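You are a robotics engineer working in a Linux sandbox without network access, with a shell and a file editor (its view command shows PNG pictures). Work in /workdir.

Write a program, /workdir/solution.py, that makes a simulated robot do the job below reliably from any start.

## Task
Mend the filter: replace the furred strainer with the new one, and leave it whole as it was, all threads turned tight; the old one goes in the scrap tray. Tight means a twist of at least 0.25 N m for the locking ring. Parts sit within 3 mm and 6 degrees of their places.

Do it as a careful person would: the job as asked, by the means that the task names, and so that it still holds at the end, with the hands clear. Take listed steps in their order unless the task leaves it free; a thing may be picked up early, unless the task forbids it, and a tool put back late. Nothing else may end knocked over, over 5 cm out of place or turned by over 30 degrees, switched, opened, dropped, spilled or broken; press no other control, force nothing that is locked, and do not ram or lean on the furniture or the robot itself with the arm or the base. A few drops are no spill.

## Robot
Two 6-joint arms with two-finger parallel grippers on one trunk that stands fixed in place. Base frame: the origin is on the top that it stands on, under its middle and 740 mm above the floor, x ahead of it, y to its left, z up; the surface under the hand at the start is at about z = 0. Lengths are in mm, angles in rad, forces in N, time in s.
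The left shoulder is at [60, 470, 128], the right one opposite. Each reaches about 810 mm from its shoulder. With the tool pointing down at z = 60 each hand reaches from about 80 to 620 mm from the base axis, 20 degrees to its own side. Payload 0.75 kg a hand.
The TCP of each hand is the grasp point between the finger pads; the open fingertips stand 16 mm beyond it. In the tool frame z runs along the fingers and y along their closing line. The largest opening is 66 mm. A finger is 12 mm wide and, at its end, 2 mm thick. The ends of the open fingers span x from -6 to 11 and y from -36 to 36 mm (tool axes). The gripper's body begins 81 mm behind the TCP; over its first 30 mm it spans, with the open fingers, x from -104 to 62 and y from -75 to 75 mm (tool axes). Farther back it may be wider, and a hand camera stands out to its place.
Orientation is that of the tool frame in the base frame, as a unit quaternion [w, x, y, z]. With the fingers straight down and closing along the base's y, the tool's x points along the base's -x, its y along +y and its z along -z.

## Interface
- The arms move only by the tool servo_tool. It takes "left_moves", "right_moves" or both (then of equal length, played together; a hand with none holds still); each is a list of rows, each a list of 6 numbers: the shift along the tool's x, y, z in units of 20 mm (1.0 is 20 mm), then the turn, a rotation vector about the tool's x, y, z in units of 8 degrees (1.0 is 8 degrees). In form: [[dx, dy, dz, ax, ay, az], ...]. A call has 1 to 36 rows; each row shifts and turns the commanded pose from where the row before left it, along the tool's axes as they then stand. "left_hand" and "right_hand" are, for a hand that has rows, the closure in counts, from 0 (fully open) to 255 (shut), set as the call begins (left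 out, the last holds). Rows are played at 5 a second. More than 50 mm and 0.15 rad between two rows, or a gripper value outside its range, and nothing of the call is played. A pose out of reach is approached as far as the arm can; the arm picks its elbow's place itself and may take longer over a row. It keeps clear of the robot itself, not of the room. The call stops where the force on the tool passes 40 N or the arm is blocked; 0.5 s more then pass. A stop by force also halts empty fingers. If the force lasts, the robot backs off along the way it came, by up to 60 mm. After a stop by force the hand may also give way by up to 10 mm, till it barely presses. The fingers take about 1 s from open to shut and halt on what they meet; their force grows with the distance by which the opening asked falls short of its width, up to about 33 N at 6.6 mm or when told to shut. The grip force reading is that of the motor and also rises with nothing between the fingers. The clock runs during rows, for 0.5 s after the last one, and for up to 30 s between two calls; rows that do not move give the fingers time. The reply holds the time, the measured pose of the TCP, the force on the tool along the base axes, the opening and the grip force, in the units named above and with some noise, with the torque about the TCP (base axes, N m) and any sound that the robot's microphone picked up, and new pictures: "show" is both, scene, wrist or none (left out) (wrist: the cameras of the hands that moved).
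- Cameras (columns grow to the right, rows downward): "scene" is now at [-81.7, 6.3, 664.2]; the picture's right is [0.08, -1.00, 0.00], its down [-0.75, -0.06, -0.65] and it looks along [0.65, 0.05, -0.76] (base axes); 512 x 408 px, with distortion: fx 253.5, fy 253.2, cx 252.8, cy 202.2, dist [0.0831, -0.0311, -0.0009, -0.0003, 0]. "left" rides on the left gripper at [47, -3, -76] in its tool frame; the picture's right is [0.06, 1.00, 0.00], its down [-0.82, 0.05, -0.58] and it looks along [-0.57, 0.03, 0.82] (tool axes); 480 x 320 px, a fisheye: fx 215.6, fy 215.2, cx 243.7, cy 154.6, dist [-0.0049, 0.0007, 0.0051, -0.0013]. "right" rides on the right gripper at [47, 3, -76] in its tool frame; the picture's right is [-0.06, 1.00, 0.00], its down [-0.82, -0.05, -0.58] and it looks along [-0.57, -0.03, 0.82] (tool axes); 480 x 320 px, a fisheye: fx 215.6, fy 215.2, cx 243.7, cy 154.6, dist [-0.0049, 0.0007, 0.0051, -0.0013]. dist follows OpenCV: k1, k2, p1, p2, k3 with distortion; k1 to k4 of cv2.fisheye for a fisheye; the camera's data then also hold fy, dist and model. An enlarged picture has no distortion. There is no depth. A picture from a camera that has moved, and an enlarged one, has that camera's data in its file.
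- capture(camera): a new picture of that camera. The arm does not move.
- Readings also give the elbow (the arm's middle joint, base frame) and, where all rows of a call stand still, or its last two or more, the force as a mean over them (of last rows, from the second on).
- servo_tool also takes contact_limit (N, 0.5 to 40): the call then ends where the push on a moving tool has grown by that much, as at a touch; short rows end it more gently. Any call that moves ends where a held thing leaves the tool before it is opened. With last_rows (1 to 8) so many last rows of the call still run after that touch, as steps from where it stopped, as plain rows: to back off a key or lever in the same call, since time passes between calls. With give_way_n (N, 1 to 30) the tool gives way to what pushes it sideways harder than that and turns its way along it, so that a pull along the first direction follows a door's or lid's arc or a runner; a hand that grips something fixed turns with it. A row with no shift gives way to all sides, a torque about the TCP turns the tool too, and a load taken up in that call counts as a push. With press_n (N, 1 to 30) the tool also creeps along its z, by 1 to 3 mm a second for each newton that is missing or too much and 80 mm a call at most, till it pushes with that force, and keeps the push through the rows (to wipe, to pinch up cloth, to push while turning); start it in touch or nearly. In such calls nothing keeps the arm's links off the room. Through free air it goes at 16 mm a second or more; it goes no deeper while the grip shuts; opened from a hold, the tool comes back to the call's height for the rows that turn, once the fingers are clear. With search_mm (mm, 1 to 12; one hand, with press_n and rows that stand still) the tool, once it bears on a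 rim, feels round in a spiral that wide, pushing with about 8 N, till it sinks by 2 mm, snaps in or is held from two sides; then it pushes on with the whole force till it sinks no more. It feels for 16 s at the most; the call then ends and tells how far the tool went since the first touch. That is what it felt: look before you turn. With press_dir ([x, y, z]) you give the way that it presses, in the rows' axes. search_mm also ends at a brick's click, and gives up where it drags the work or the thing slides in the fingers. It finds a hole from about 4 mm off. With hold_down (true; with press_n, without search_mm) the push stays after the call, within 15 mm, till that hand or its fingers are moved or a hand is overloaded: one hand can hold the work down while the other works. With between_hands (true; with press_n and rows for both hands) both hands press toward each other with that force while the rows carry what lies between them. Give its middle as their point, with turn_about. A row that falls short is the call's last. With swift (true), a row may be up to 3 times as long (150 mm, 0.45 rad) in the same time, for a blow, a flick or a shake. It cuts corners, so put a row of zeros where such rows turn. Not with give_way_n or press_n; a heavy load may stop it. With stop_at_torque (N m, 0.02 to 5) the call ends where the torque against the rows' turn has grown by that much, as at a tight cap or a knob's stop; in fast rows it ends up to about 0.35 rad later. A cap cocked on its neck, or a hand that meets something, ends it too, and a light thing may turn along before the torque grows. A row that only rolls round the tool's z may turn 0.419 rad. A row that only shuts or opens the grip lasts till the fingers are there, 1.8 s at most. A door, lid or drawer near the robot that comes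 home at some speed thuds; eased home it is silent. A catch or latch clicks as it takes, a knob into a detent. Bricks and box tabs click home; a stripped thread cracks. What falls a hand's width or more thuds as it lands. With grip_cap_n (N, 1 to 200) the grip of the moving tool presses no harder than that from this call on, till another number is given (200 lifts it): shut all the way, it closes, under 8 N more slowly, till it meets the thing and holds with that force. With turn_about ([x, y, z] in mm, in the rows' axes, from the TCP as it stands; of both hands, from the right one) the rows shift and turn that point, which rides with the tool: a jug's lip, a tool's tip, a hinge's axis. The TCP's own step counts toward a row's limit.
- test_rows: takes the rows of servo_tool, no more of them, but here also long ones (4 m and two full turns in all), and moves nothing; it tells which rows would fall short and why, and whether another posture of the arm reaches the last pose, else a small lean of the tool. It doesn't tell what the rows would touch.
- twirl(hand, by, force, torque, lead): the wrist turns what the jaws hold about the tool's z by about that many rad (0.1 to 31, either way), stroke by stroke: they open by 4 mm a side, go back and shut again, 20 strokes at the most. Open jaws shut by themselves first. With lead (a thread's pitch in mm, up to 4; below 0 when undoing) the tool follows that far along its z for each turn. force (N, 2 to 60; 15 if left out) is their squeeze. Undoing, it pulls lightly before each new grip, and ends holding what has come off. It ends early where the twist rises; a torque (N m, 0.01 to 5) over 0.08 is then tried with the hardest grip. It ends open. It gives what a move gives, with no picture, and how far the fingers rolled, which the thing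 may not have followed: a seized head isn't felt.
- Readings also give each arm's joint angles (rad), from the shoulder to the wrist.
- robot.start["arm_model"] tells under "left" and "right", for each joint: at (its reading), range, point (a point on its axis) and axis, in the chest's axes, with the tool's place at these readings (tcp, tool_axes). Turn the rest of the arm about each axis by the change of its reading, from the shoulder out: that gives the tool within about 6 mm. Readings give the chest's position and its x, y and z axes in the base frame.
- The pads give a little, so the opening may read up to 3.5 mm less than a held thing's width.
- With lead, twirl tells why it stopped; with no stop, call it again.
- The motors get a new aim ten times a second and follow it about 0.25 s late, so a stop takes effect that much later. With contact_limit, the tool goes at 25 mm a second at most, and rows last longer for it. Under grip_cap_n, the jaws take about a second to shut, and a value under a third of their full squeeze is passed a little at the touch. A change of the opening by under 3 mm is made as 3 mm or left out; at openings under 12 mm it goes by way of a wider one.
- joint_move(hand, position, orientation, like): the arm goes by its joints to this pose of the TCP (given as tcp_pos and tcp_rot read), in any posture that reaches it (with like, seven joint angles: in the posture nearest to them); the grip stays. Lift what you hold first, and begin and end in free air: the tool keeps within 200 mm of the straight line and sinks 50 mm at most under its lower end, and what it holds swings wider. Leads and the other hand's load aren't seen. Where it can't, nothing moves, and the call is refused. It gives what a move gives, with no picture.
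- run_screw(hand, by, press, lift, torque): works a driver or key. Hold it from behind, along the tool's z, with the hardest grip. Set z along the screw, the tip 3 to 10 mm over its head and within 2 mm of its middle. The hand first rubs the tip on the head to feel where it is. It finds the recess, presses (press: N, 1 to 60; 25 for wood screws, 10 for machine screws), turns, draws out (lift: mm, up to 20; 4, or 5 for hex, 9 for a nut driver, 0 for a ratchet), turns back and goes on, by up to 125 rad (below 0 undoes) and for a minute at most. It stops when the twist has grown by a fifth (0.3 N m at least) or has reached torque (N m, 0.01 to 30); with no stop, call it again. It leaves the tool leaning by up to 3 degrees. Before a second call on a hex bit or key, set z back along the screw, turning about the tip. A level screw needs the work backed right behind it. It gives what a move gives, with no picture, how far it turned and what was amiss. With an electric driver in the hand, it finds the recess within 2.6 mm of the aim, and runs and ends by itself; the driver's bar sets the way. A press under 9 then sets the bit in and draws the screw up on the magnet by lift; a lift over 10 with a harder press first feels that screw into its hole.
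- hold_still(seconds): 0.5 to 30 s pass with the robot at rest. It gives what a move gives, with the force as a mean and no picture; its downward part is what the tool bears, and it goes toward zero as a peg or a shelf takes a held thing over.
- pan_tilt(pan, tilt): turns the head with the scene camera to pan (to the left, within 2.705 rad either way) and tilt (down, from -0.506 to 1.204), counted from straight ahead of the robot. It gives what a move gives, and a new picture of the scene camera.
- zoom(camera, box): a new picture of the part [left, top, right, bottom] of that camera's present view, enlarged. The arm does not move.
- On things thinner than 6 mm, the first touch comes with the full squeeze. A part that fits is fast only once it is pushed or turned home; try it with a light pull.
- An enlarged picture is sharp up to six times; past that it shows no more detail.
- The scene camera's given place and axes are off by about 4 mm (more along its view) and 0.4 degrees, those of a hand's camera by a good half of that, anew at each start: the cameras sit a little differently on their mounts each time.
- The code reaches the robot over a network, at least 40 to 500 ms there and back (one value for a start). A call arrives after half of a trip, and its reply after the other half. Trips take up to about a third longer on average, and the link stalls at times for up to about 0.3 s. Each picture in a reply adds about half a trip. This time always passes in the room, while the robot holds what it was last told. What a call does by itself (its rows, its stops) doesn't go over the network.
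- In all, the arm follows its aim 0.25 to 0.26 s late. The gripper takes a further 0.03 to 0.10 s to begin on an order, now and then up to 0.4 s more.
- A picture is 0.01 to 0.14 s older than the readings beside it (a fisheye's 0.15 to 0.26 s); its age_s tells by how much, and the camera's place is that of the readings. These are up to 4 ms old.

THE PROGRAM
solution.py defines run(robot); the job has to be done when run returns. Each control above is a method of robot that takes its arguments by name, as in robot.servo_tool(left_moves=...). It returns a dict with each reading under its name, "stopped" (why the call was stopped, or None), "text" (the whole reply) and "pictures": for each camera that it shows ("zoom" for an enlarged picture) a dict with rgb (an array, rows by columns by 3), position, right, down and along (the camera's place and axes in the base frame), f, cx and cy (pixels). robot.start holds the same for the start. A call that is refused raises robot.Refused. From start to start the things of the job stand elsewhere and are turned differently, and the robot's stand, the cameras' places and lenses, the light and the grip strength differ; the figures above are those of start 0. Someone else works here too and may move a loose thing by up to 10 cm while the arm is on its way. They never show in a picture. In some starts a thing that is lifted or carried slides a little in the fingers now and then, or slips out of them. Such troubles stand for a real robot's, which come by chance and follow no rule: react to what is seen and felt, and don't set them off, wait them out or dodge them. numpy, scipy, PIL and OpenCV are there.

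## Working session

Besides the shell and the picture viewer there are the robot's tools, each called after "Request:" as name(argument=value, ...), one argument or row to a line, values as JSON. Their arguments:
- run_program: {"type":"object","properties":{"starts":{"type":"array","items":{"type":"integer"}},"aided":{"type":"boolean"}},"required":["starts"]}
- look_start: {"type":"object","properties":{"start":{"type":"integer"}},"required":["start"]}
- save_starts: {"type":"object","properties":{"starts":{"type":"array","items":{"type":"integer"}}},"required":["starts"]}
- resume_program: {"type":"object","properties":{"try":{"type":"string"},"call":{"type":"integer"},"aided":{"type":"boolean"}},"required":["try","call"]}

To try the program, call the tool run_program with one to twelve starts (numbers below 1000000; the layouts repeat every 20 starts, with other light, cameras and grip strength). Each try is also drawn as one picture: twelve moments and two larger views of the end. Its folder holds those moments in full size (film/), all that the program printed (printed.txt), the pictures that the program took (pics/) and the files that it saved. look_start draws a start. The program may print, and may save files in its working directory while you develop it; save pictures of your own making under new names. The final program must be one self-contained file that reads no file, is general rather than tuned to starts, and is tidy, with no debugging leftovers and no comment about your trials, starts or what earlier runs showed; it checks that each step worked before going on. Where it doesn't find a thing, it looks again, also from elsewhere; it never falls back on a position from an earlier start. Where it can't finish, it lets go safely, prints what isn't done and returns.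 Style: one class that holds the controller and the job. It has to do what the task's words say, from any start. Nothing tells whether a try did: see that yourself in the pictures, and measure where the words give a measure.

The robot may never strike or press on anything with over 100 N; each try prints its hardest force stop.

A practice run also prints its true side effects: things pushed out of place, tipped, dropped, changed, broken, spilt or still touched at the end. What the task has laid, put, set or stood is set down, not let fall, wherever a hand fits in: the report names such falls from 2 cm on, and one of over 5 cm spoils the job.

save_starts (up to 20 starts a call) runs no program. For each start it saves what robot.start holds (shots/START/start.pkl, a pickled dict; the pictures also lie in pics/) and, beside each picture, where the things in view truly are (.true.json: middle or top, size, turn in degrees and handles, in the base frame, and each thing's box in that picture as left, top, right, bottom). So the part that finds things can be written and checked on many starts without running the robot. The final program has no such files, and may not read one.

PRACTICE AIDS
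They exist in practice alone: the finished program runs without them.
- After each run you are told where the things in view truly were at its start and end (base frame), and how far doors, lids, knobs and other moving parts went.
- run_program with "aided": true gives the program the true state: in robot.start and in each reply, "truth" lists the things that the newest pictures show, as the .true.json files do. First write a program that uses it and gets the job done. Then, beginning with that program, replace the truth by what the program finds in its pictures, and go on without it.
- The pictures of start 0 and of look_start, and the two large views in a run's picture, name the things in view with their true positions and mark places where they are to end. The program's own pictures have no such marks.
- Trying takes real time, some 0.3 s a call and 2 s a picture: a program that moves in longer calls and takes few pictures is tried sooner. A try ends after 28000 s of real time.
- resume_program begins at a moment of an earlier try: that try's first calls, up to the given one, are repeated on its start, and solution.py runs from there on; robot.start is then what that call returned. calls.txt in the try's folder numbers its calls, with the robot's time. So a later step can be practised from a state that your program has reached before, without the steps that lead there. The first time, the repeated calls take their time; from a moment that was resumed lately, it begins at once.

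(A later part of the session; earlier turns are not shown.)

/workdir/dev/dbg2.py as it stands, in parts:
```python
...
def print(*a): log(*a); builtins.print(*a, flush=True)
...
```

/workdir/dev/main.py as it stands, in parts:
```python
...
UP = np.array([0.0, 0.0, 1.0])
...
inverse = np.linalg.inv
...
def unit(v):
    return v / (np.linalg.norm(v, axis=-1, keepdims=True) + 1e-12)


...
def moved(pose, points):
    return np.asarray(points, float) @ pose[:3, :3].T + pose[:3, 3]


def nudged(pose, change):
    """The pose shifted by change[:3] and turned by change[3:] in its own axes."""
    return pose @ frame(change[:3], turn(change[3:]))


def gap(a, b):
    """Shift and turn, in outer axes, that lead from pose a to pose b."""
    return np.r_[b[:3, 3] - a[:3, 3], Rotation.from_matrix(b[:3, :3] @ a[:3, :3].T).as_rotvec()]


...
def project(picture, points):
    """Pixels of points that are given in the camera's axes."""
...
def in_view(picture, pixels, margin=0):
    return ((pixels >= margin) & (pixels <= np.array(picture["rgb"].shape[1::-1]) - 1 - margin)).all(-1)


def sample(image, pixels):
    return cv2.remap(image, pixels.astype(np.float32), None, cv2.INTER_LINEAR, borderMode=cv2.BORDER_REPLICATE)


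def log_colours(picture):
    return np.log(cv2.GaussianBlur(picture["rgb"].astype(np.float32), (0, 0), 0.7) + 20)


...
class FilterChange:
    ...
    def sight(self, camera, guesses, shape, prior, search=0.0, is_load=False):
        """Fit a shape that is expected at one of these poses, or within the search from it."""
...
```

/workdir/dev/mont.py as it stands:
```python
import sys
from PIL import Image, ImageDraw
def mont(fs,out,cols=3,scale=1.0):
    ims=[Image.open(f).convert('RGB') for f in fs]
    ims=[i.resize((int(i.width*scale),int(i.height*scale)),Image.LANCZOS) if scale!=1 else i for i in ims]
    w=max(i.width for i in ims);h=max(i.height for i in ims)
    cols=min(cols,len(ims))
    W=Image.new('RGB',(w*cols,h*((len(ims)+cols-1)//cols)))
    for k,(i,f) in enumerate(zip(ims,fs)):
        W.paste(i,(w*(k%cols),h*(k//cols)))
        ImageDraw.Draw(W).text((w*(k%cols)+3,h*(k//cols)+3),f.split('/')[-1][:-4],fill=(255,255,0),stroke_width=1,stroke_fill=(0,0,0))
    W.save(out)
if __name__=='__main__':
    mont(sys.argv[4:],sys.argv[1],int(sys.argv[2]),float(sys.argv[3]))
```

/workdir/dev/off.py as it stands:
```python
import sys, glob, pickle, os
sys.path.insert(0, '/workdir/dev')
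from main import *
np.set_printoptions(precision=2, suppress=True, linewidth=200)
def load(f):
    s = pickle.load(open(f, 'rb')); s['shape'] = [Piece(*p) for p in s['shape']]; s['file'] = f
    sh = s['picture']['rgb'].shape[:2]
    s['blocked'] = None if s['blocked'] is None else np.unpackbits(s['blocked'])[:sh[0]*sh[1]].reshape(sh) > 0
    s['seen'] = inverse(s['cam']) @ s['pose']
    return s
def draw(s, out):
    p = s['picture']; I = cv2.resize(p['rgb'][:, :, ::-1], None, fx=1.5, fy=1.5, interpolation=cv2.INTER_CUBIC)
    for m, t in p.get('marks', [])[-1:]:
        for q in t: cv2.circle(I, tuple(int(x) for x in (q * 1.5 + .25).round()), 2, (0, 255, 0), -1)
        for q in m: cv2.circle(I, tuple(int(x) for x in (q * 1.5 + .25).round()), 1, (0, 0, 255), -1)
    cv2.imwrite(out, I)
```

View /tmp/m.png

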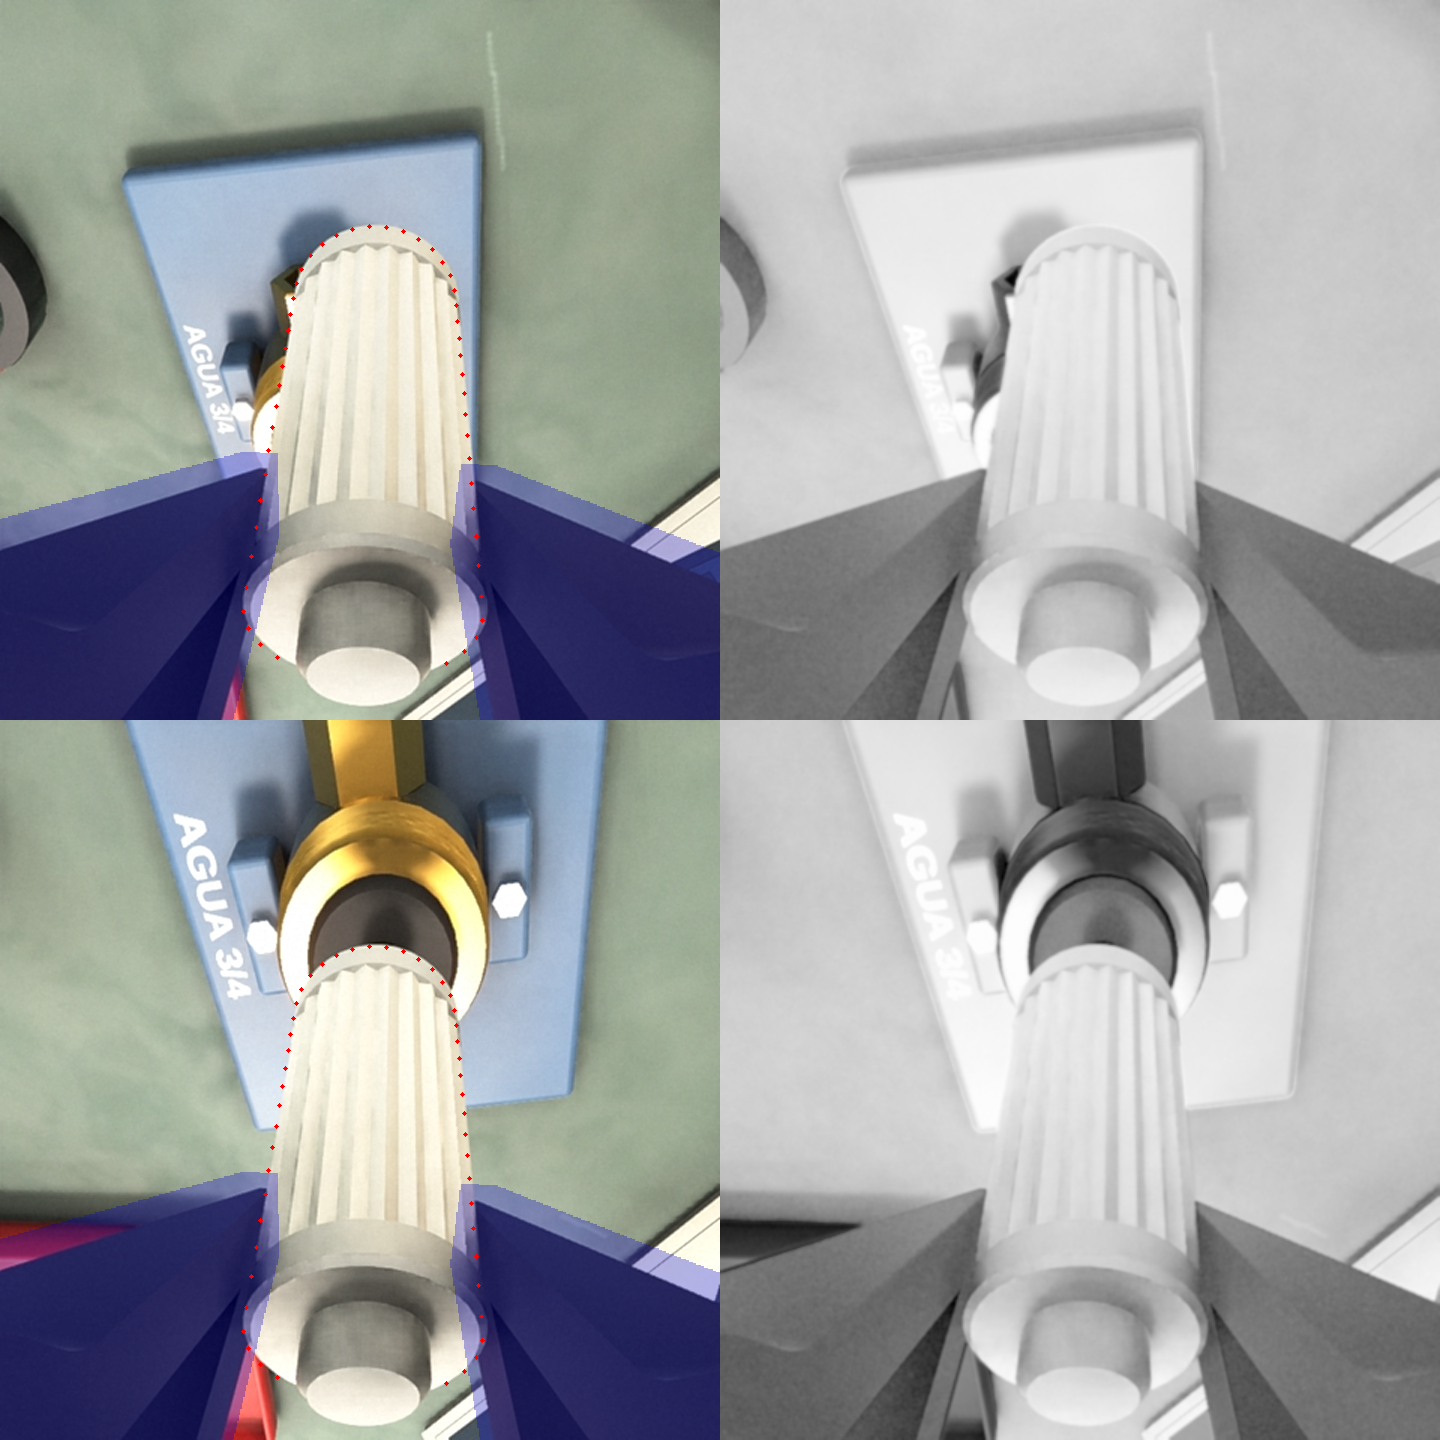

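```bash
cd /workdir && cat > dev/t_white.py <<'EOF'
import sys; sys.path.insert(0,'/workdir/dev')
from off import *
def chroma(c): return np.array([c.mean(), c[0]-c[2], c[1]-(c[0]+c[2])/2])
def at(d,pts,pose):
    px=project(d['picture'],moved(inverse(d['cam'])@pose,pts)); px=px[in_view(d['picture'],px)]
    return sample(log_colours(d['picture']),px[None])[0] if len(px) else np.zeros((0,3))
for r in sorted(glob.glob('runs/029_start*')+glob.glob('runs/03[25]_start*')+glob.glob('runs/041_start*')):
    L=[];S=[];T=[];M=[];Fi=[];St=[];SM=[]
    for f in sorted(glob.glob(r+'/sights/*.pkl')):
        if os.path.getsize(f)<1000: continue
        d=load(f)
        if d['shape'][0].tint!='white': continue
        pose=d['guesses'][0] if d['k'].get('is_load') else nudged(d['pose'],d['result'][0])
        eye=moved(inverse(pose),d['cam'][:3,3]); w=np.r_[unit(eye[:2]),0]; side=np.cross(UP,w)
        body=np.array([w*12+side*s+UP*z for s in (-7,-3,0,3,7) for z in range(8,56,4)])
        if d['k'].get('is_load'):
            L.append(chroma(np.median(at(d,body,pose),0)))
            lc=log_colours(d['picture']); Fi.append(chroma(np.median(lc[cv2.erode(d['blocked'].astype(np.uint8),np.ones((41,41)))>0],0)))
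            M.append(chroma(np.median(lc[~d['blocked']],0)))
        elif d['result'][2]>0.8 and pose[2,3]<20:
            (S if d['camera']=='scene' else St).append(chroma(np.median(at(d,body,pose),0)))
            (SM if d['camera']=='scene' else T).append(chroma(np.median(at(d,np.array([side*s+UP*z for s in (-22,22) for z in range(0,40,4)]),pose),0)))
    m=lambda X: np.median(X,0) if X else ''
    print(r[5:],'load',m(L),'fing',m(Fi),'mat',M[-1] if M else '','tray',m(T),'| scene',m(S),'tray',m(SM))
EOF
python3 dev/t_white.py 2>&1 | tr -s ' ' | cut -c1-200
```

```text
029_start32 load [ 5.52 -0.02 0.03] fing [ 4.21 -0.03 0.04] mat [ 5.19 -0.09 0.1 ] tray [5.46 0.21 0.07] | scene [5.44 0.06 0.03] tray [5.31 0.32 0.07]
029_start34 load [5.57 0.02 0. ] fing [4.16 0.02 0. ] mat [ 4.88 -0.1 0.07] tray [5.3 0.28 0.04] | scene [ 5.57 -0.02 0.01] tray [5.38 0.23 0.06]
029_start35 load [5.39 0.04 0.02] fing [4.16 0.02 0.02] mat [ 5.1 -0.07 0.06] tray [5.35 0.29 0.06] | scene [5.46 0.01 0.02] tray [5.22 0.32 0.06]
029_start36 load [ 5.34 -0.03 0.02] fing [ 4.06 -0.04 0.04] mat [ 4.99 -0.16 0.09] tray [5.26 0.2 0.07] | scene [ 5.43 -0.03 0.05] tray [5.29 0.21 0.07]
029_start37 load [ 5.58 -0.03 0.03] fing [ 4.33 -0.06 0.04] mat [ 5.35 -0.18 0.06] tray [5.53 0.16 0.06] | scene [5.49 0.01 0.03] tray [5.28 0.24 0.06]
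029_start38 load [5.52 0. 0.01] fing [ 4.27 -0.01 0.03] mat [ 5.29 -0.12 0.05] tray [5.44 0.18 0.06] | scene [5.51 0.05 0.01] tray [5.33 0.3 0.05]
029_start39 load [ 5.41 0.04 -0. ] fing [4.15 0.05 0.01] mat [ 5.01 -0.02 0.03] tray [5.27 0.31 0.05] | scene [5.54 0.02 0.02] tray [5.28 0.34 0.06]
029_start40 load [ 5.41 -0.05 0.01] fing [ 4.07 -0.07 0.02] mat [ 5.03 -0.16 0.07] tray [5.34 0.18 0.05] | scene [5.49 0.03 0.03] tray [5.26 0.27 0.06]
029_start41 load [5.54 0.06 0.03] fing [4.26 0.08 0.05] mat [ 5.18 -0.01 0.08] tray [5.43 0.31 0.08] | scene [5.42 0.08 0.05] tray [5.27 0.37 0.1 ]
029_start42 load [ 5.54 -0. 0.01] fing [ 4.26 -0. 0.03] mat [ 5.13 -0.11 0.08] tray [5.45 0.22 0.07] | scene [5.51 0.01 0.01] tray [5.28 0.27 0.05]
029_start43 load [5.52 0.08 0.04] fing [4.12 0.09 0.05] mat [5.08 0. 0.07] tray [5.29 0.39 0.09] | scene [5.29 0.14 0.05] tray [5.15 0.41 0.08]
029_start44 load [5.45 0.06 0.01] fing [4.11 0.05 0.04] mat [ 5.05 -0.04 0.08] tray [5.31 0.3 0.07] | scene [5.5 0.05 0.02] tray [5.32 0.34 0.07]
032_start44 load [5.42 0.06 0.02] fing [4.1 0.05 0.04] mat [ 5.11 -0.07 0.07] tray [5.28 0.31 0.07] | scene [5.5 0.06 0.02] tray [5.32 0.33 0.07]
032_start45 load [ 5.58 -0.03 0.02] fing [ 4.27 -0.06 0.03] mat [ 5.25 -0.13 0.07] tray [5.47 0.17 0.06] | scene [5.49 0.05 0.02] tray [5.29 0.32 0.06]
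032_start46 load [ 5.52 -0.01 0.02] fing [ 4.19 -0.05 0.03] mat [ 5.13 -0.15 0.06] tray [5.38 0.24 0.06] | scene [5.44 0.05 0.01] tray [5.23 0.32 0.05]
032_start47 load [5.38 0.05 0.03] fing [4.08 0.05 0.03] mat [ 4.99 -0.07 0.06] tray [5.31 0.29 0.06] | scene [5.5 0.02 0.03] tray [5.31 0.26 0.06]
032_start48 load [5.51 0.03 0.03] fing [4.2 0.01 0.03] mat [ 5.23 -0.06 0.09] tray [5.4 0.23 0.07] | scene [5.47 0.08 0.02] tray [5.29 0.33 0.06]
032_start49 load [5.61 0. 0. ] fing [4.39 0.06 0.05] mat [ 5.25 -0.06 0.09] tray [5.5 0.27 0.08] | scene [5.55 0.05 0.02] tray [5.27 0.33 0.06]
035_start50 load [ 5.52 -0.03 0.01] fing [ 4.25 -0.06 0.03] mat [ 5.11 -0.12 0.08] tray [5.4 0.2 0.06] | scene [ 5.56 -0.06 0.02] tray [5.33 0.21 0.07]
035_start51 load [ 5.54 -0.06 0.03] fing [ 4.26 -0.04 0.06] mat [ 5.21 -0.17 0.07] tray [5.38 0.18 0.1 ] | scene [5.6 0.05 0.02] tray [5.44 0.34 0.06]
035_start52 load [ 5.31 -0.01 0.02] fing [ 4. -0.04 0.02] mat [ 4.95 -0.12 0.07] tray [5.33 0.22 0.05] | scene [5.32 0.06 0.04] tray [5.18 0.3 0.06]
035_start53 load [5.59 0. 0.01] fing [4.3 0.01 0.02] mat [ 5.31 -0.08 0.06] tray [5.47 0.22 0.06] | scene [5.5 0.07 0.01] tray [5.3 0.33 0.04]
035_start54 load [ 5.62 -0. 0. ] fing [ 4.44 -0.14 0.03] mat [ 5.42 -0.28 0.09] tray | scene [ 5.42 -0. 0.03] tray [5.28 0.2 0.07]
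035_start55 load [5.56 0.14 0.04] fing [4.3 0.2 0.03] mat [5.18 0.11 0.08] tray [5.46 0.38 0.1 ] | scene [5.48 0.07 0.02] tray [5.32 0.33 0.07]
035_start56 load [5.57 0.05 0.01] fing [4.3 0.03 0.03] mat [ 5.14 -0.09 0.08] tray [5.49 0.28 0.07] | scene [ 5.53 -0.02 0.02] tray [5.36 0.23 0.07]
035_start57 load [5.52 0.05 0. ] fing [4.23 0.05 0. ] mat [ 5.16 -0.02 0.06] tray [5.45 0.31 0.05] | scene [5.3 0.09 0.02] tray [5.16 0.35 0.04]
035_start58 load [5.45 0.04 0.02] fing [4.15 0.02 0.01] mat [ 5.07 -0.06 0.06] tray [5.41 0.28 0.06] | scene [5.39 0.03 0.03] tray [5.24 0.29 0.05]
035_start59 load [5.59 0.01 0.03] fing [4.37 0.08 0.06] mat [ 5.17 -0.02 0.09] tray [5.5 0.3 0.12] | scene [5.57 0.04 0.02] tray [5.28 0.4 0.08]
035_start60 load [5.36 0.01 0.04] fing [4.13 0. 0.05] mat [ 5.1 -0.06 0.1 ] tray [5.37 0.2 0.08] | scene [5.45 0.01 0.04] tray [5.36 0.25 0.08]
035_start61 load [5.55 0.06 0.03] fing [4.24 0.07 0.04] mat [ 5.16 -0.03 0.06] tray [5.44 0.29 0.08] | scene [5.51 0.09 0.04] tray [5.33 0.37 0.09]
041_start62 load [5.52 0.11 0.03] fing [4.24 0.11 0.03] mat [5.22 0.04 0.08] tray [5.48 0.3 0.08] | scene [5.4 0.18 0.02] tray [5.27 0.43 0.06]
041_start63 load [ 5.39 -0.01 0.02] fing [ 4.13 -0.02 0.03] mat [ 5.09 -0.12 0.04] tray [5.34 0.22 0.05] | scene [5.49 0.08 0.02] tray [5.26 0.33 0.06]
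041_start64 load [5.62 0. 0. ] fing [4.47 0.01 0.03] mat [ 5.4 -0.11 0.04] tray [5.56 0.16 0.08] | scene [5.46 0.08 0.02] tray [5.22 0.33 0.06]
041_start65 load [5.44 0.05 0.04] fing [4.13 0.01 0.06] mat [ 5.11 -0.07 0.1 ] tray [5.31 0.26 0.07] | scene [ 5.44 -0.01 0.03] tray [5.24 0.23 0.07]
041_start66 load [5.52 0.04 0.01] fing [4.25 0.06 0.03] mat [ 5.15 -0.08 0.04] tray [5.37 0.29 0.07] | scene [5.58 0.07 0.02] tray [5.35 0.35 0.06]
041_start67 load [ 5.47 -0.01 0.03] fing [ 4.19 -0.02 0.03] mat [ 5.13 -0.14 0.05] tray [5.36 0.21 0.06] | scene [5.45 0.05 0.02] tray [5.24 0.29 0.05]
041_start68 load [5.59 0.03 0.01] fing [4.33 0.03 0.03] mat [ 5.21 -0.03 0.08] tray [5.42 0.27 0.07] | scene [5.44 0.06 0.02] tray [5.23 0.37 0.06]
041_start69 load [5.51 0.04 0.02] fing [4.23 0.05 0.02] mat [ 5.18 -0.03 0.07] tray [5.36 0.29 0.07] | scene [5.51 0.05 0.02] tray [5.28 0.37 0.06]
041_start70 load [5.54 0. 0.02] fing [ 4.28 -0.01 0.04] mat [ 5.18 -0.09 0.07] tray [5.45 0.25 0.08] | scene [5.55 0.05 0.02] tray [5.21 0.39 0.07]
041_start71 load [5.52 0.05 0.01] fing [4.2 0.03 0.03] mat [ 5.11 -0.07 0.07] tray [5.33 0.32 0.06] | scene [ 5.6 -0.01 0.02] tray [5.26 0.3 0.08]
041_start72 load [ 5.54 -0.02 0.03] fing [ 4.24 -0.06 0.05] mat [ 5.1 -0.15 0.11] tray [5.37 0.19 0.08] | scene [ 5.49 -0.02 0.02] tray [5.33 0.2 0.06]
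041_start73 load [5.47 0.03 0.04] fing [4.18 0.02 0.04] mat [ 5.08 -0.06 0.06] tray [5.36 0.31 0.07] | scene [5.43 0.02 0.03] tray [5.1 0.3 0.08]
```

```bash
cd /workdir && nproc && cat > dev/t_white2.py <<'EOF'
import sys; sys.path.insert(0,'/workdir/dev')
from off import *
import main
from multiprocessing import Pool
cv2.setNumThreads(1)
class F(FilterChange):
    def __init__(s,d): s.d=d
    def camera(s,n): return s.d['cam']
    def enlarge(s,*a): return s.d['picture']
    def blocked(s,*a): return s.d['blocked']
    def debug_fit(s,*a): pass
def layer(pic,v):
    r,g,b=np.moveaxis(log_colours(pic),2,0); least=np.minimum(np.minimum(r,g),b)
    if v=='old': return 0.5*least-np.clip(r-b+0.05,0,0.4)
    top=least>=np.quantile(least,0.95)
    w=r-b-np.median((r-b)[top]); gr=2*g-r-b; gr=gr-np.median(gr[top])
    if v=='a': return 0.5*least-np.minimum(np.abs(w),0.3)
    if v=='b': return 0.3*least-np.minimum(np.abs(w),0.3)
    if v=='c': return 0.3*least-np.minimum(np.hypot(w,gr),0.3)
    if v=='d': return 0.5*least-np.minimum(np.hypot(w,gr),0.3)
    if v=='e': return 0.15*least-np.minimum(np.hypot(w,gr),0.3)
    if v=='f': return 0.5*least-np.clip(w,0,0.3)
V=sys.argv[1:]
def job(f):
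    d=load(f); out={}
    for v in V:
        pic=d['picture']; pic['white']=np.dstack([layer(pic,v),pic['rgb'].mean(2,np.float32)+20]).astype(np.float32)
        r=F(d).sight(d['camera'],d['guesses'],d['shape'],d['prior'],*d['a'],**d['k'])
        out[v]=(gap(d['guesses'][0],r.pose),r.share,r.pose)
    kind='load' if d['k'].get('is_load') else ('scene' if d['camera']=='scene' else 'hand')+('_seat' if d['pose'][2,3]>40 else '')
    t=d['truth'].get('new strainer')
    return f,kind,out,d['result'][2],(t['centre'] if t else None)
if __name__=='__main__':
    if not os.path.exists('/tmp/white.pkl'):
        fs=sorted(f for p in ('029','032','035','041') for f in glob.glob('runs/%s_start*/sights/*.pkl'%p))
        pickle.dump([f for f in fs if pickle.load(open(f,'rb'))['shape'][0][0]=='white'],open('/tmp/white.pkl','wb'))
    fs=pickle.load(open('/tmp/white.pkl','rb'))
    R=Pool().map(job,fs); pickle.dump(R,open('/tmp/white_res.pkl','wb'))
    for kind in ('load','hand','hand_seat','scene','scene_seat'):
        X=[r for r in R if r[1]==kind]
        for v in V:
            sh=np.array([r[2][v][1] for r in X]); s='%-10s %-4s n %d share q %s'%(kind,v,len(X),np.quantile(sh,[.01,.05,.15,.3,.5,.8]))
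            if kind=='load':
                e=np.array([r[2][v][0] for r in X]); s+=' xy %s z %s'%(np.quantile(np.linalg.norm(e[:,:2],axis=1),[.5,.9,.97,1]),np.quantile(np.abs(e[:,2]),[.5,.9,.97,1]))
            print(s)
EOF
time python3 dev/t_white2.py old a b c d e f
```

```text
2
load       old  n 168 share q [0.64 0.72 0.82 0.88 0.91 0.97] xy [0.45 3.89 4.78 8.49] z [ 0.59  1.89  4.46 19.35]
load       a    n 168 share q [0.71 0.85 0.89 0.91 0.94 1.  ] xy [ 0.44  1.32  3.83 10.85] z [0.54 1.71 2.74 5.21]
load       b    n 168 share q [0.63 0.83 0.89 0.91 0.94 1.  ] xy [ 0.43  0.95  3.59 10.86] z [0.59 1.72 2.44 5.19]
load       c    n 168 share q [0.77 0.88 0.91 0.94 0.94 1.  ] xy [0.43 0.92 3.46 4.15] z [0.53 1.69 2.34 5.21]
load       d    n 168 share q [0.74 0.86 0.89 0.94 0.94 1.  ] xy [0.43 0.99 3.8  4.73] z [0.52 1.67 2.25 5.66]
load       e    n 168 share q [0.77 0.86 0.91 0.94 0.94 1.  ] xy [0.41 0.87 1.87 4.19] z [0.51 1.67 2.32 5.15]
load       f    n 168 share q [0.67 0.79 0.86 0.91 0.94 0.97] xy [0.45 3.55 4.49 5.47] z [0.59 1.71 2.39 5.22]
hand       old  n 146 share q [0.   0.31 0.53 0.92 0.98 1.  ]
hand       a    n 146 share q [0.   0.31 0.5  0.92 0.98 1.  ]
hand       b    n 146 share q [0.   0.29 0.5  0.94 0.98 1.  ]
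hand       c    n 146 share q [0.   0.27 0.5  0.94 0.98 1.  ]
hand       d    n 146 share q [0.   0.32 0.5  0.93 0.98 1.  ]
hand       e    n 146 share q [0.   0.28 0.46 0.96 0.98 1.  ]
hand       f    n 146 share q [0.   0.37 0.5  0.92 0.98 1.  ]
hand_seat  old  n 42 share q [0.54 0.78 0.89 0.92 0.96 1.  ]
hand_seat  a    n 42 share q [0.59 0.89 0.94 0.94 0.98 1.  ]
hand_seat  b    n 42 share q [0.61 0.89 0.94 0.94 0.98 1.  ]
hand_seat  c    n 42 share q [0.63 0.92 0.94 0.95 0.98 1.  ]
hand_seat  d    n 42 share q [0.61 0.92 0.94 0.94 0.97 1.  ]
hand_seat  e    n 42 share q [0.51 0.67 0.69 0.72 0.74 0.83]
hand_seat  f    n 42 share q [0.57 0.85 0.91 0.94 0.97 1.  ]
scene      old  n 93 share q [0.1  0.14 0.26 1.   1.   1.  ]
scene      a    n 93 share q [0.11 0.12 0.25 1.   1.   1.  ]
scene      b    n 93 share q [0.11 0.12 0.23 1.   1.   1.  ]
scene      c    n 93 share q [0.09 0.14 0.28 1.   1.   1.  ]
scene      d    n 93 share q [0.11 0.12 0.25 1.   1.   1.  ]
scene      e    n 93 share q [0.09 0.1  0.16 0.99 1.   1.  ]
scene      f    n 93 share q [0.11 0.14 0.27 1.   1.   1.  ]
scene_seat old  n 72 share q [0.23 0.25 0.3  0.32 0.45 0.98]
scene_seat a    n 72 share q [0.29 0.33 0.34 0.36 0.56 0.98]
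scene_seat b    n 72 share q [0.26 0.27 0.3  0.32 0.5  0.97]
scene_seat c    n 72 share q [0.27 0.29 0.3  0.32 0.5  0.97]
scene_seat d    n 72 share q [0.29 0.32 0.34 0.37 0.57 0.98]
scene_seat e    n 72 share q [0.24 0.27 0.3  0.32 0.43 0.77]
scene_seat f    n 72 share q [0.26 0.28 0.3  0.34 0.47 0.98]
real	1m53.051s
user	3m24.033s
sys	0m7.382s
```

```bash
cd /workdir && python3 - <<'EOF'
import pickle,numpy as np
np.set_printoptions(precision=2,suppress=True,linewidth=200)
R=pickle.load(open('/tmp/white_res.pkl','rb'))
for f,k,o,old,t in R:
    e,sh,p=o['c']
    if k=='load' and (np.linalg.norm(e[:2])>1.3 or abs(e[2])>2.2 or sh<.85): print(k,f[5:],e*[1,1,1,57,57,57],'%.2f old %.2f'%(sh,o['old'][1]))
for kind in ('scene_seat','scene','hand','hand_seat'):
    print(kind,[(f[9:].replace('/sights/',':')[5:-4],'%.2f'%o['c'][1],'%.2f'%o['old'][1]) for f,k,o,old,t in R if k==kind and .45<o['c'][1]<.88])
EOF
```

```text
load 029_start32/sights/231.pkl [ 2.7  -3.04  0.51 -3.37 -2.86 -0.02] 0.94 old 0.94
load 029_start37/sights/233.pkl [ 3.15 -2.71  1.88 -4.54 -5.05  0.02] 0.88 old 0.94
load 032_start47/sights/290.pkl [-0.57  1.74  0.83  1.53  0.65 -0.  ] 0.94 old 0.86
load 032_start47/sights/292.pkl [-0.46  1.78  0.86  1.54  0.51  0.01] 1.00 old 0.94
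load 032_start47/sights/294.pkl [-0.45  1.75  0.91  1.5   0.51 -0.  ] 1.00 old 1.00
load 032_start47/sights/297.pkl [-0.48  1.8   0.87  1.56  0.52  0.01] 1.00 old 1.00
load 032_start48/sights/308.pkl [ 2.02 -3.02  1.13 -3.36 -2.13 -0.01] 0.94 old 0.97
load 035_start54/sights/237.pkl [0. 0. 0. 0. 0. 0.] 0.00 old 0.00
load 035_start54/sights/239.pkl [ 0.05 -0.67  1.42 -0.52 -0.04 -0.  ] 0.82 old 0.82
load 035_start55/sights/237.pkl [-1.84  2.98  0.11  2.2   1.3  -0.01] 0.94 old 0.91
load 035_start55/sights/239.pkl [-0.99  3.45 -0.17  2.96  0.86  0.  ] 0.82 old 0.82
load 035_start55/sights/241.pkl [-0.71  3.39  0.25  2.5   0.51 -0.  ] 0.88 old 0.88
load 035_start55/sights/244.pkl [-0.67  3.35  0.35  2.36  0.45 -0.02] 0.91 old 0.71
load 035_start56/sights/230.pkl [-0.45  0.19 -0.09  0.4   0.67  0.01] 0.83 old 0.88
load 035_start58/sights/222.pkl [-0.27  0.41  2.34  0.5   0.46  0.  ] 0.94 old 0.94
load 035_start58/sights/224.pkl [-0.27  0.41  2.3   0.53  0.55 -0.  ] 0.94 old 0.97
load 035_start58/sights/227.pkl [-0.27  0.37  2.25  0.45  0.5  -0.  ] 0.97 old 0.91
load 041_start63/sights/282.pkl [-0.51  0.37 -5.21  0.42  0.75 -0.  ] 1.00 old 1.00
load 041_start63/sights/284.pkl [-0.37  0.33 -4.63 -0.94 -0.92 -0.  ] 0.94 old 0.92
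load 041_start63/sights/286.pkl [-0.53  0.48 -4.9   0.56  0.64  0.  ] 0.94 old 0.94
load 041_start63/sights/289.pkl [-0.36  0.28 -5.15  0.35  0.56 -0.  ] 0.94 old 0.94
load 041_start64/sights/243.pkl [-0.41  0.23 -0.12  0.16  0.51  0.  ] 0.65 old 0.65
load 041_start69/sights/247.pkl [ 1.82 -1.34 -4.56 -1.58 -1.87  0.  ] 0.91 old 0.91
scene_seat [('39:097', '0.69', '0.48'), ('44:128', '0.74', '0.46'), ('44:260', '0.59', '0.41'), ('44:315', '0.52', '0.33'), ('44:504', '0.85', '0.89'), ('44:603', '0.78', '0.78'), ('45:160', '0.50', '0.32'), ('45:216', '0.50', '0.38'), ('45:430', '0.84', '0.88'), ('45:520', '0.75', '0.77'), ('46:152', '0.48', '0.46'), ('46:416', '0.84', '0.86'), ('46:506', '0.80', '0.79'), ('47:150', '0.52', '0.54'), ('47:207', '0.46', '0.54'), ('47:396', '0.87', '0.86'), ('47:489', '0.83', '0.83'), ('48:168', '0.50', '0.54'), ('48:222', '0.59', '0.50'), ('48:415', '0.86', '0.88'), ('48:508', '0.71', '0.79'), ('49:165', '0.62', '0.50'), ('49:220', '0.70', '0.57'), ('49:435', '0.82', '0.86'), ('49:526', '0.79', '0.82')]
scene []
hand [('54:226', '0.46', '0.56'), ('54:228', '0.62', '0.62'), ('54:230', '0.60', '0.62'), ('55:224', '0.85', '0.85'), ('62:231', '0.87', '0.85'), ('62:289', '0.54', '0.70'), ('62:318', '0.52', '0.64'), ('62:347', '0.52', '0.44'), ('62:348', '0.56', '0.72'), ('62:355', '0.50', '0.40'), ('62:377', '0.52', '0.61'), ('62:407', '0.56', '0.62'), ('62:414', '0.46', '0.48'), ('62:437', '0.50', '0.68'), ('62:466', '0.63', '0.47'), ('62:467', '0.48', '0.56'), ('62:468', '0.56', '0.54'), ('62:510', '0.62', '0.66'), ('62:517', '0.48', '0.42'), ('62:539', '0.56', '0.70')]
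hand_seat []
```

```bash
cd /workdir && python3 dev/mont.py /tmp/m.png 4 0.5 runs/035_start54/dbg/2{0,1,2,3}*.jpg runs/041_start64/dbg/23[0-9]*.jpg runs/041_start64/dbg/243*.jpg; grep -A1 "sight.*white" runs/035_start54/log.txt | cut -c1-150 | head -30; grep -h "new strainer middle" -o runs/035_start54/*.txt | head -1
```

```text
[13] sight scene white [-3.99 -0.35 -0.62 -0.08 -0.04  2.14] [2.07 0.49 3.49 0.21 0.33 4.45] 1.0 n 1 dbg/013_3.jpg
      part new strainer [280.01  81.65  -0.62] tilt [-0.04  0.08]
--
[203] sight right white [ 0.38  9.39  2.13  0.02  0.02 -0.  ] [0.4  1.01 1.94 0.56 0.51 0.06] 0.5 n 2 dbg/203_52.jpg
Trouble: the new strainer is not where it was.
--
[214] sight scene white [ 0.14  0.53 -5.2  -0.16  0.13  0.  ] [0.44 0.93 1.61 1.7  1.6  0.06] 0.25 n 1 dbg/214_55.jpg
      part new strainer [ 264.82 -136.45   49.01] tilt [0.38 0.01]
--
[220] sight scene white [-4.08 -0.32 -0.54 -0.11 -0.03  2.09] [2.06 0.49 3.48 0.21 0.33 4.6 ] 1.0 n 1 dbg/220_58.jpg
      part new strainer [279.92  81.68  -0.54] tilt [-0.04  0.11]
--
[226] sight right white [ 0.06  8.83  0.19  0.02 -0.01 -0.  ] [0.41 0.93 1.91 0.56 0.46 0.06] 0.56 n 2 dbg/226_61.jpg
      part new strainer [279.99  90.52   2.19] tilt [-0.01 -0.02]
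[228] sight right white [ 0.87  2.71  2.3   0.03  0.08 -0.  ] [0.3  0.68 1.85 0.56 0.39 0.06] 0.62 n 1 dbg/228_62.jpg
      part new strainer [280.86  93.22   4.3 ] tilt [ 0.08 -0.03]
[230] sight right white [-0.94 -1.5   0.39  0.03  0.13 -0.  ] [0.31 0.67 1.55 0.55 0.39 0.06] 0.62 n 1 dbg/230_63.jpg
      part new strainer [279.92  91.72   2.39] tilt [ 0.13 -0.03]
--
[237] sight right white [0. 0. 0. 0. 0. 0.] [3.18 1.06 3.   1.14 3.42 0.06] 0.0 n 0 dbg/237_64.jpg
      part new strainer [279.29  92.17 107.87] tilt [0.43 1.11]
--
[239] sight right white [-0.76 -0.38  1.55 -0.28  0.63 -0.  ] [0.35 0.23 0.51 0.5  1.55 0.06] 0.82 n 13 dbg/239_65.jpg
      part new strainer [268.73 -62.18 126.94] tilt [-0.23 -0.19]
--
[241] sight right white [-0.95 -0.32  1.88 -0.23  0.54 -0.  ] [0.41 0.21 0.59 0.53 1.48 0.06] 0.91 n 15 dbg/241_66.jpg
      part new strainer [ 264.78 -135.74  122.88] tilt [ 0.15 -0.59]
--
[244] sight right white [-0.95 -0.3   2.01 -0.29  0.54  0.  ] [0.41 0.22 0.6  0.55 1.51 0.06] 0.91 n 15 dbg/244_68.jpg
      part new strainer [ 262.27 -138.3    89.7 ] tilt [-0.2   0.74]
```

View /tmp/m.png

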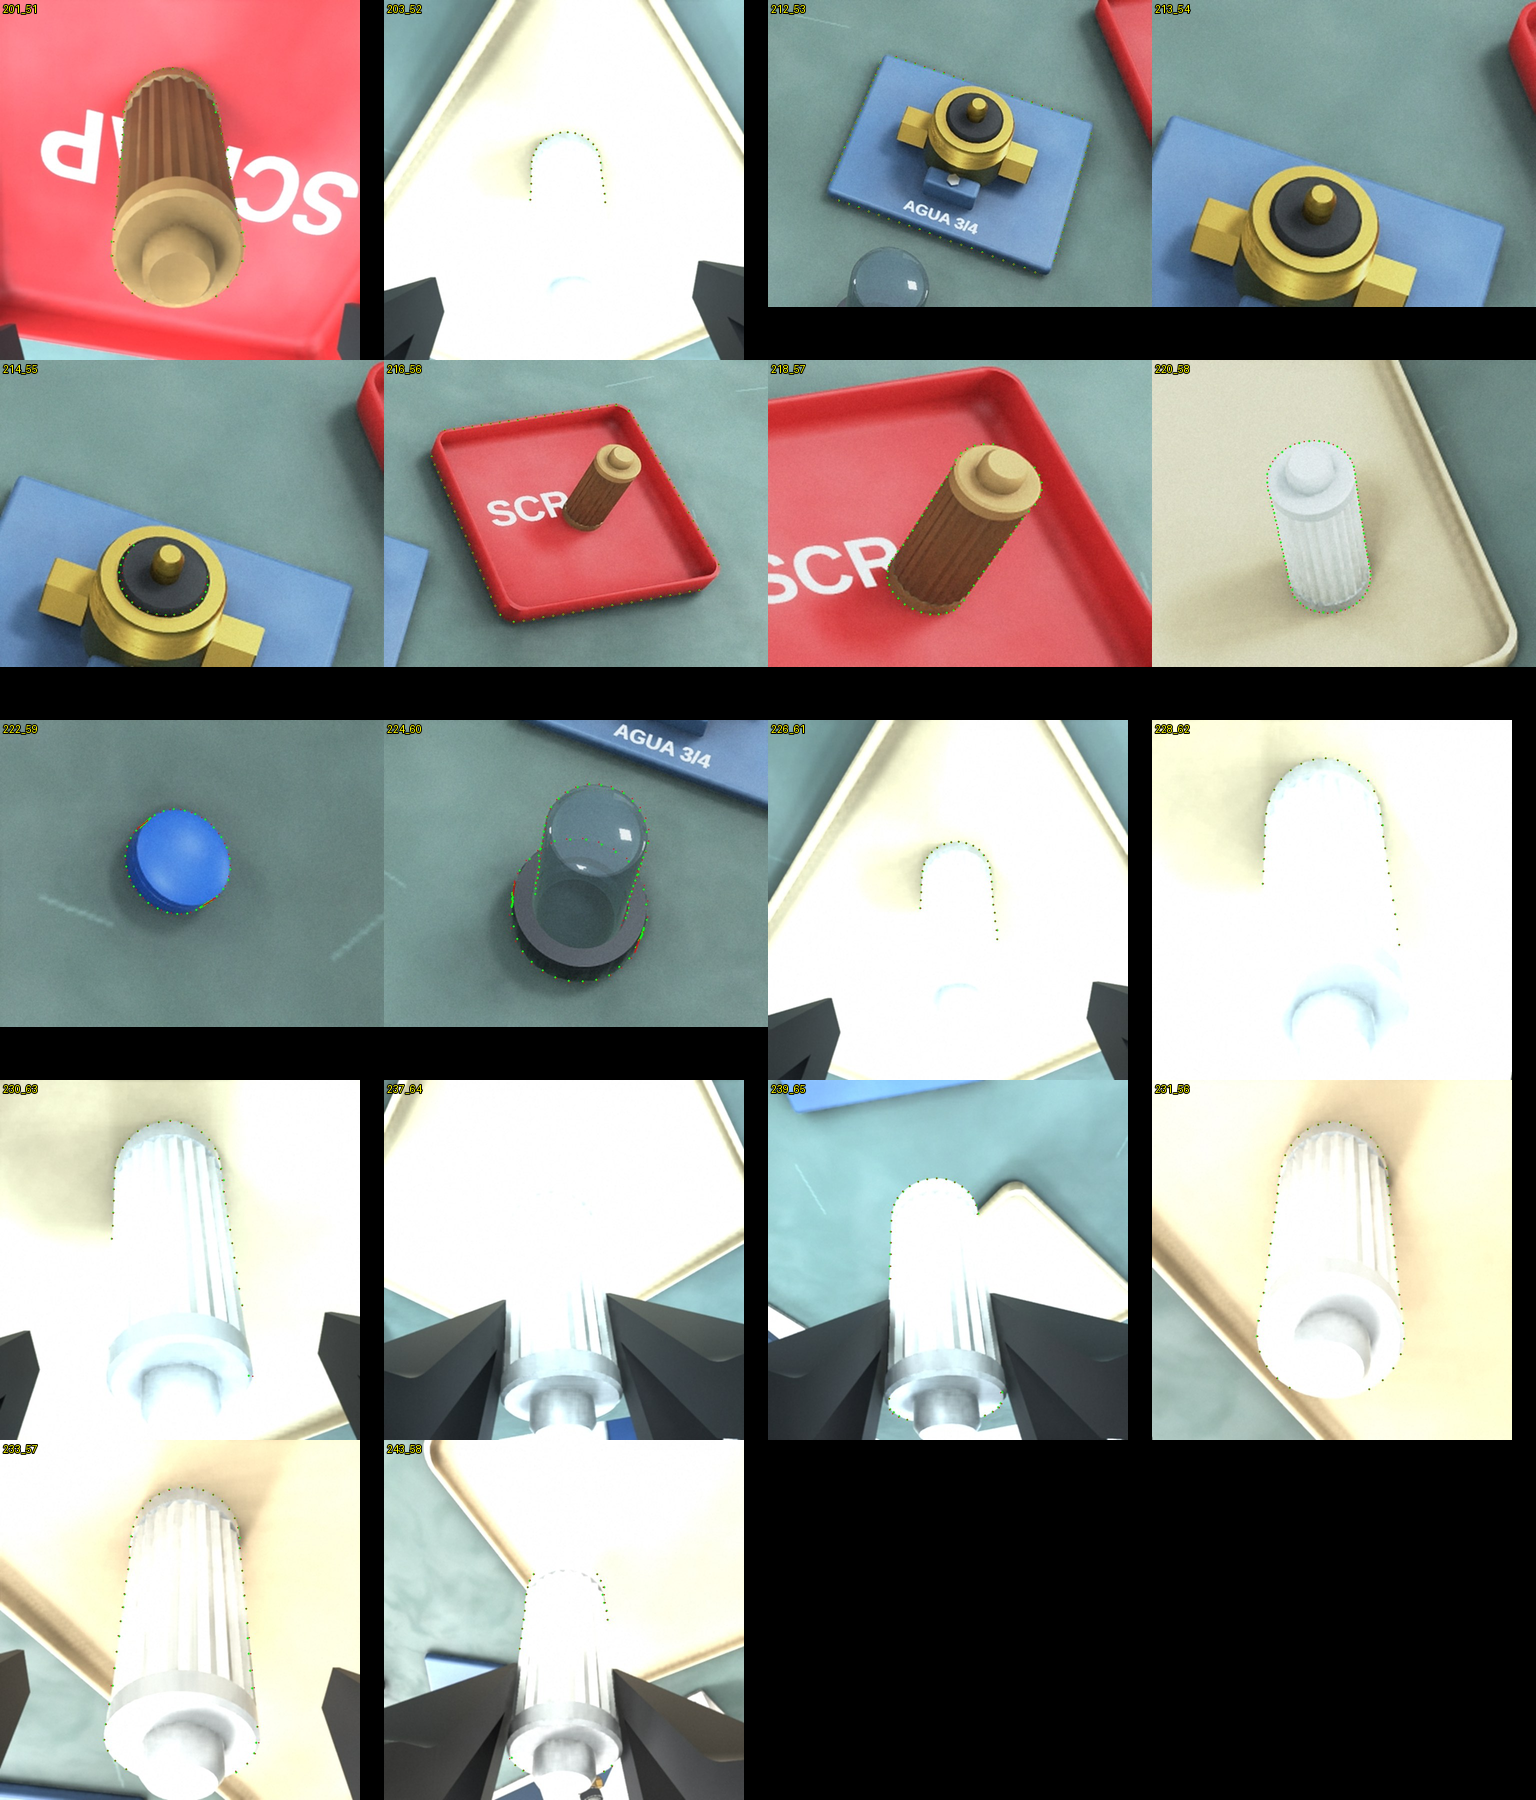

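```bash
cd /workdir
ls runs/041_start62/pics | head -5; ls runs/029_start32/pics | head -4; cat > dev/t_cast.py <<'EOF'
import sys; sys.path.insert(0,'/workdir/dev')
from off import *
def chroma(c): return np.array([c[0]-c[2], c[1]-(c[0]+c[2])/2])
def at(d,pts,pose):
    px=project(d['picture'],moved(inverse(d['cam'])@pose,pts)); px=px[in_view(d['picture'],px)]
    return sample(log_colours(d['picture']),px[None])[0] if len(px) else np.zeros((0,3))
fs=pickle.load(open('/tmp/white.pkl','rb')); G={}
for f in fs:
    d=load(f)
    if d['result'][2]<.8 or (d['pose'][2,3]>40 and not d['k'].get('is_load')): continue
    pose=d['guesses'][0] if d['k'].get('is_load') else nudged(d['pose'],d['result'][0])
    eye=moved(inverse(pose),d['cam'][:3,3]); w=np.r_[unit(eye[:2]),0]; side=np.cross(UP,w)
    c=at(d,np.array([w*13+side*s+UP*z for s in (-7,-3,0,3,7) for z in range(2,70,2)]),pose); c=c[c.max(1)<5.58]
    G.setdefault((f.split('/')[1],d['camera']),[]).append(c)
E=[]
for (r,cam),c in G.items():
    c=np.concatenate(c); p=glob.glob('runs/%s/pics/000_%s.*g'%(r,cam))
    if not p or len(c)<10: continue
    lc=log_colours(dict(rgb=cv2.imread(p[0])[:,:,::-1])).reshape(-1,3); l=lc.mean(1)
    est=[chroma(np.median(lc[(l>3.6)&(l<hi)],0)) for hi in (4.2,4.4,4.6)]
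    t=chroma(np.median(c,0)); E.append((cam=='scene',*t,*np.ravel(est)))
E=np.array(E)
for s in (0,1):
    X=E[E[:,0]==s]; print('scene' if s else 'hand',len(X),'true sd',X[:,1:3].std(0))
    for i in range(3): e=X[:,3+2*i:5+2*i]-X[:,1:3]; print('   ',i,e.mean(0).round(3),e.std(0).round(3),np.abs(e).max(0))
EOF
python3 dev/t_cast.py
```

```text
000_left.json
000_left.png
000_right.json
000_right.png
000_scene.json
000_left.json
000_left.png
000_right.json
000_right.png
hand 42 true sd [0.06 0.01]
    0 [-0.02 -0.01] [0.02 0.01] [0.07 0.02]
    1 [-0.02 -0.01] [0.02 0.01] [0.07 0.03]
    2 [-0.02 -0.01] [0.02 0.01] [0.07 0.03]
scene 42 true sd [0.04 0.01]
    0 [-0.   -0.01] [0.04 0.01] [0.12 0.03]
    1 [-0.01 -0.01] [0.03 0.01] [0.08 0.03]
    2 [-0.01 -0.01] [0.03 0.01] [0.09 0.02]
```

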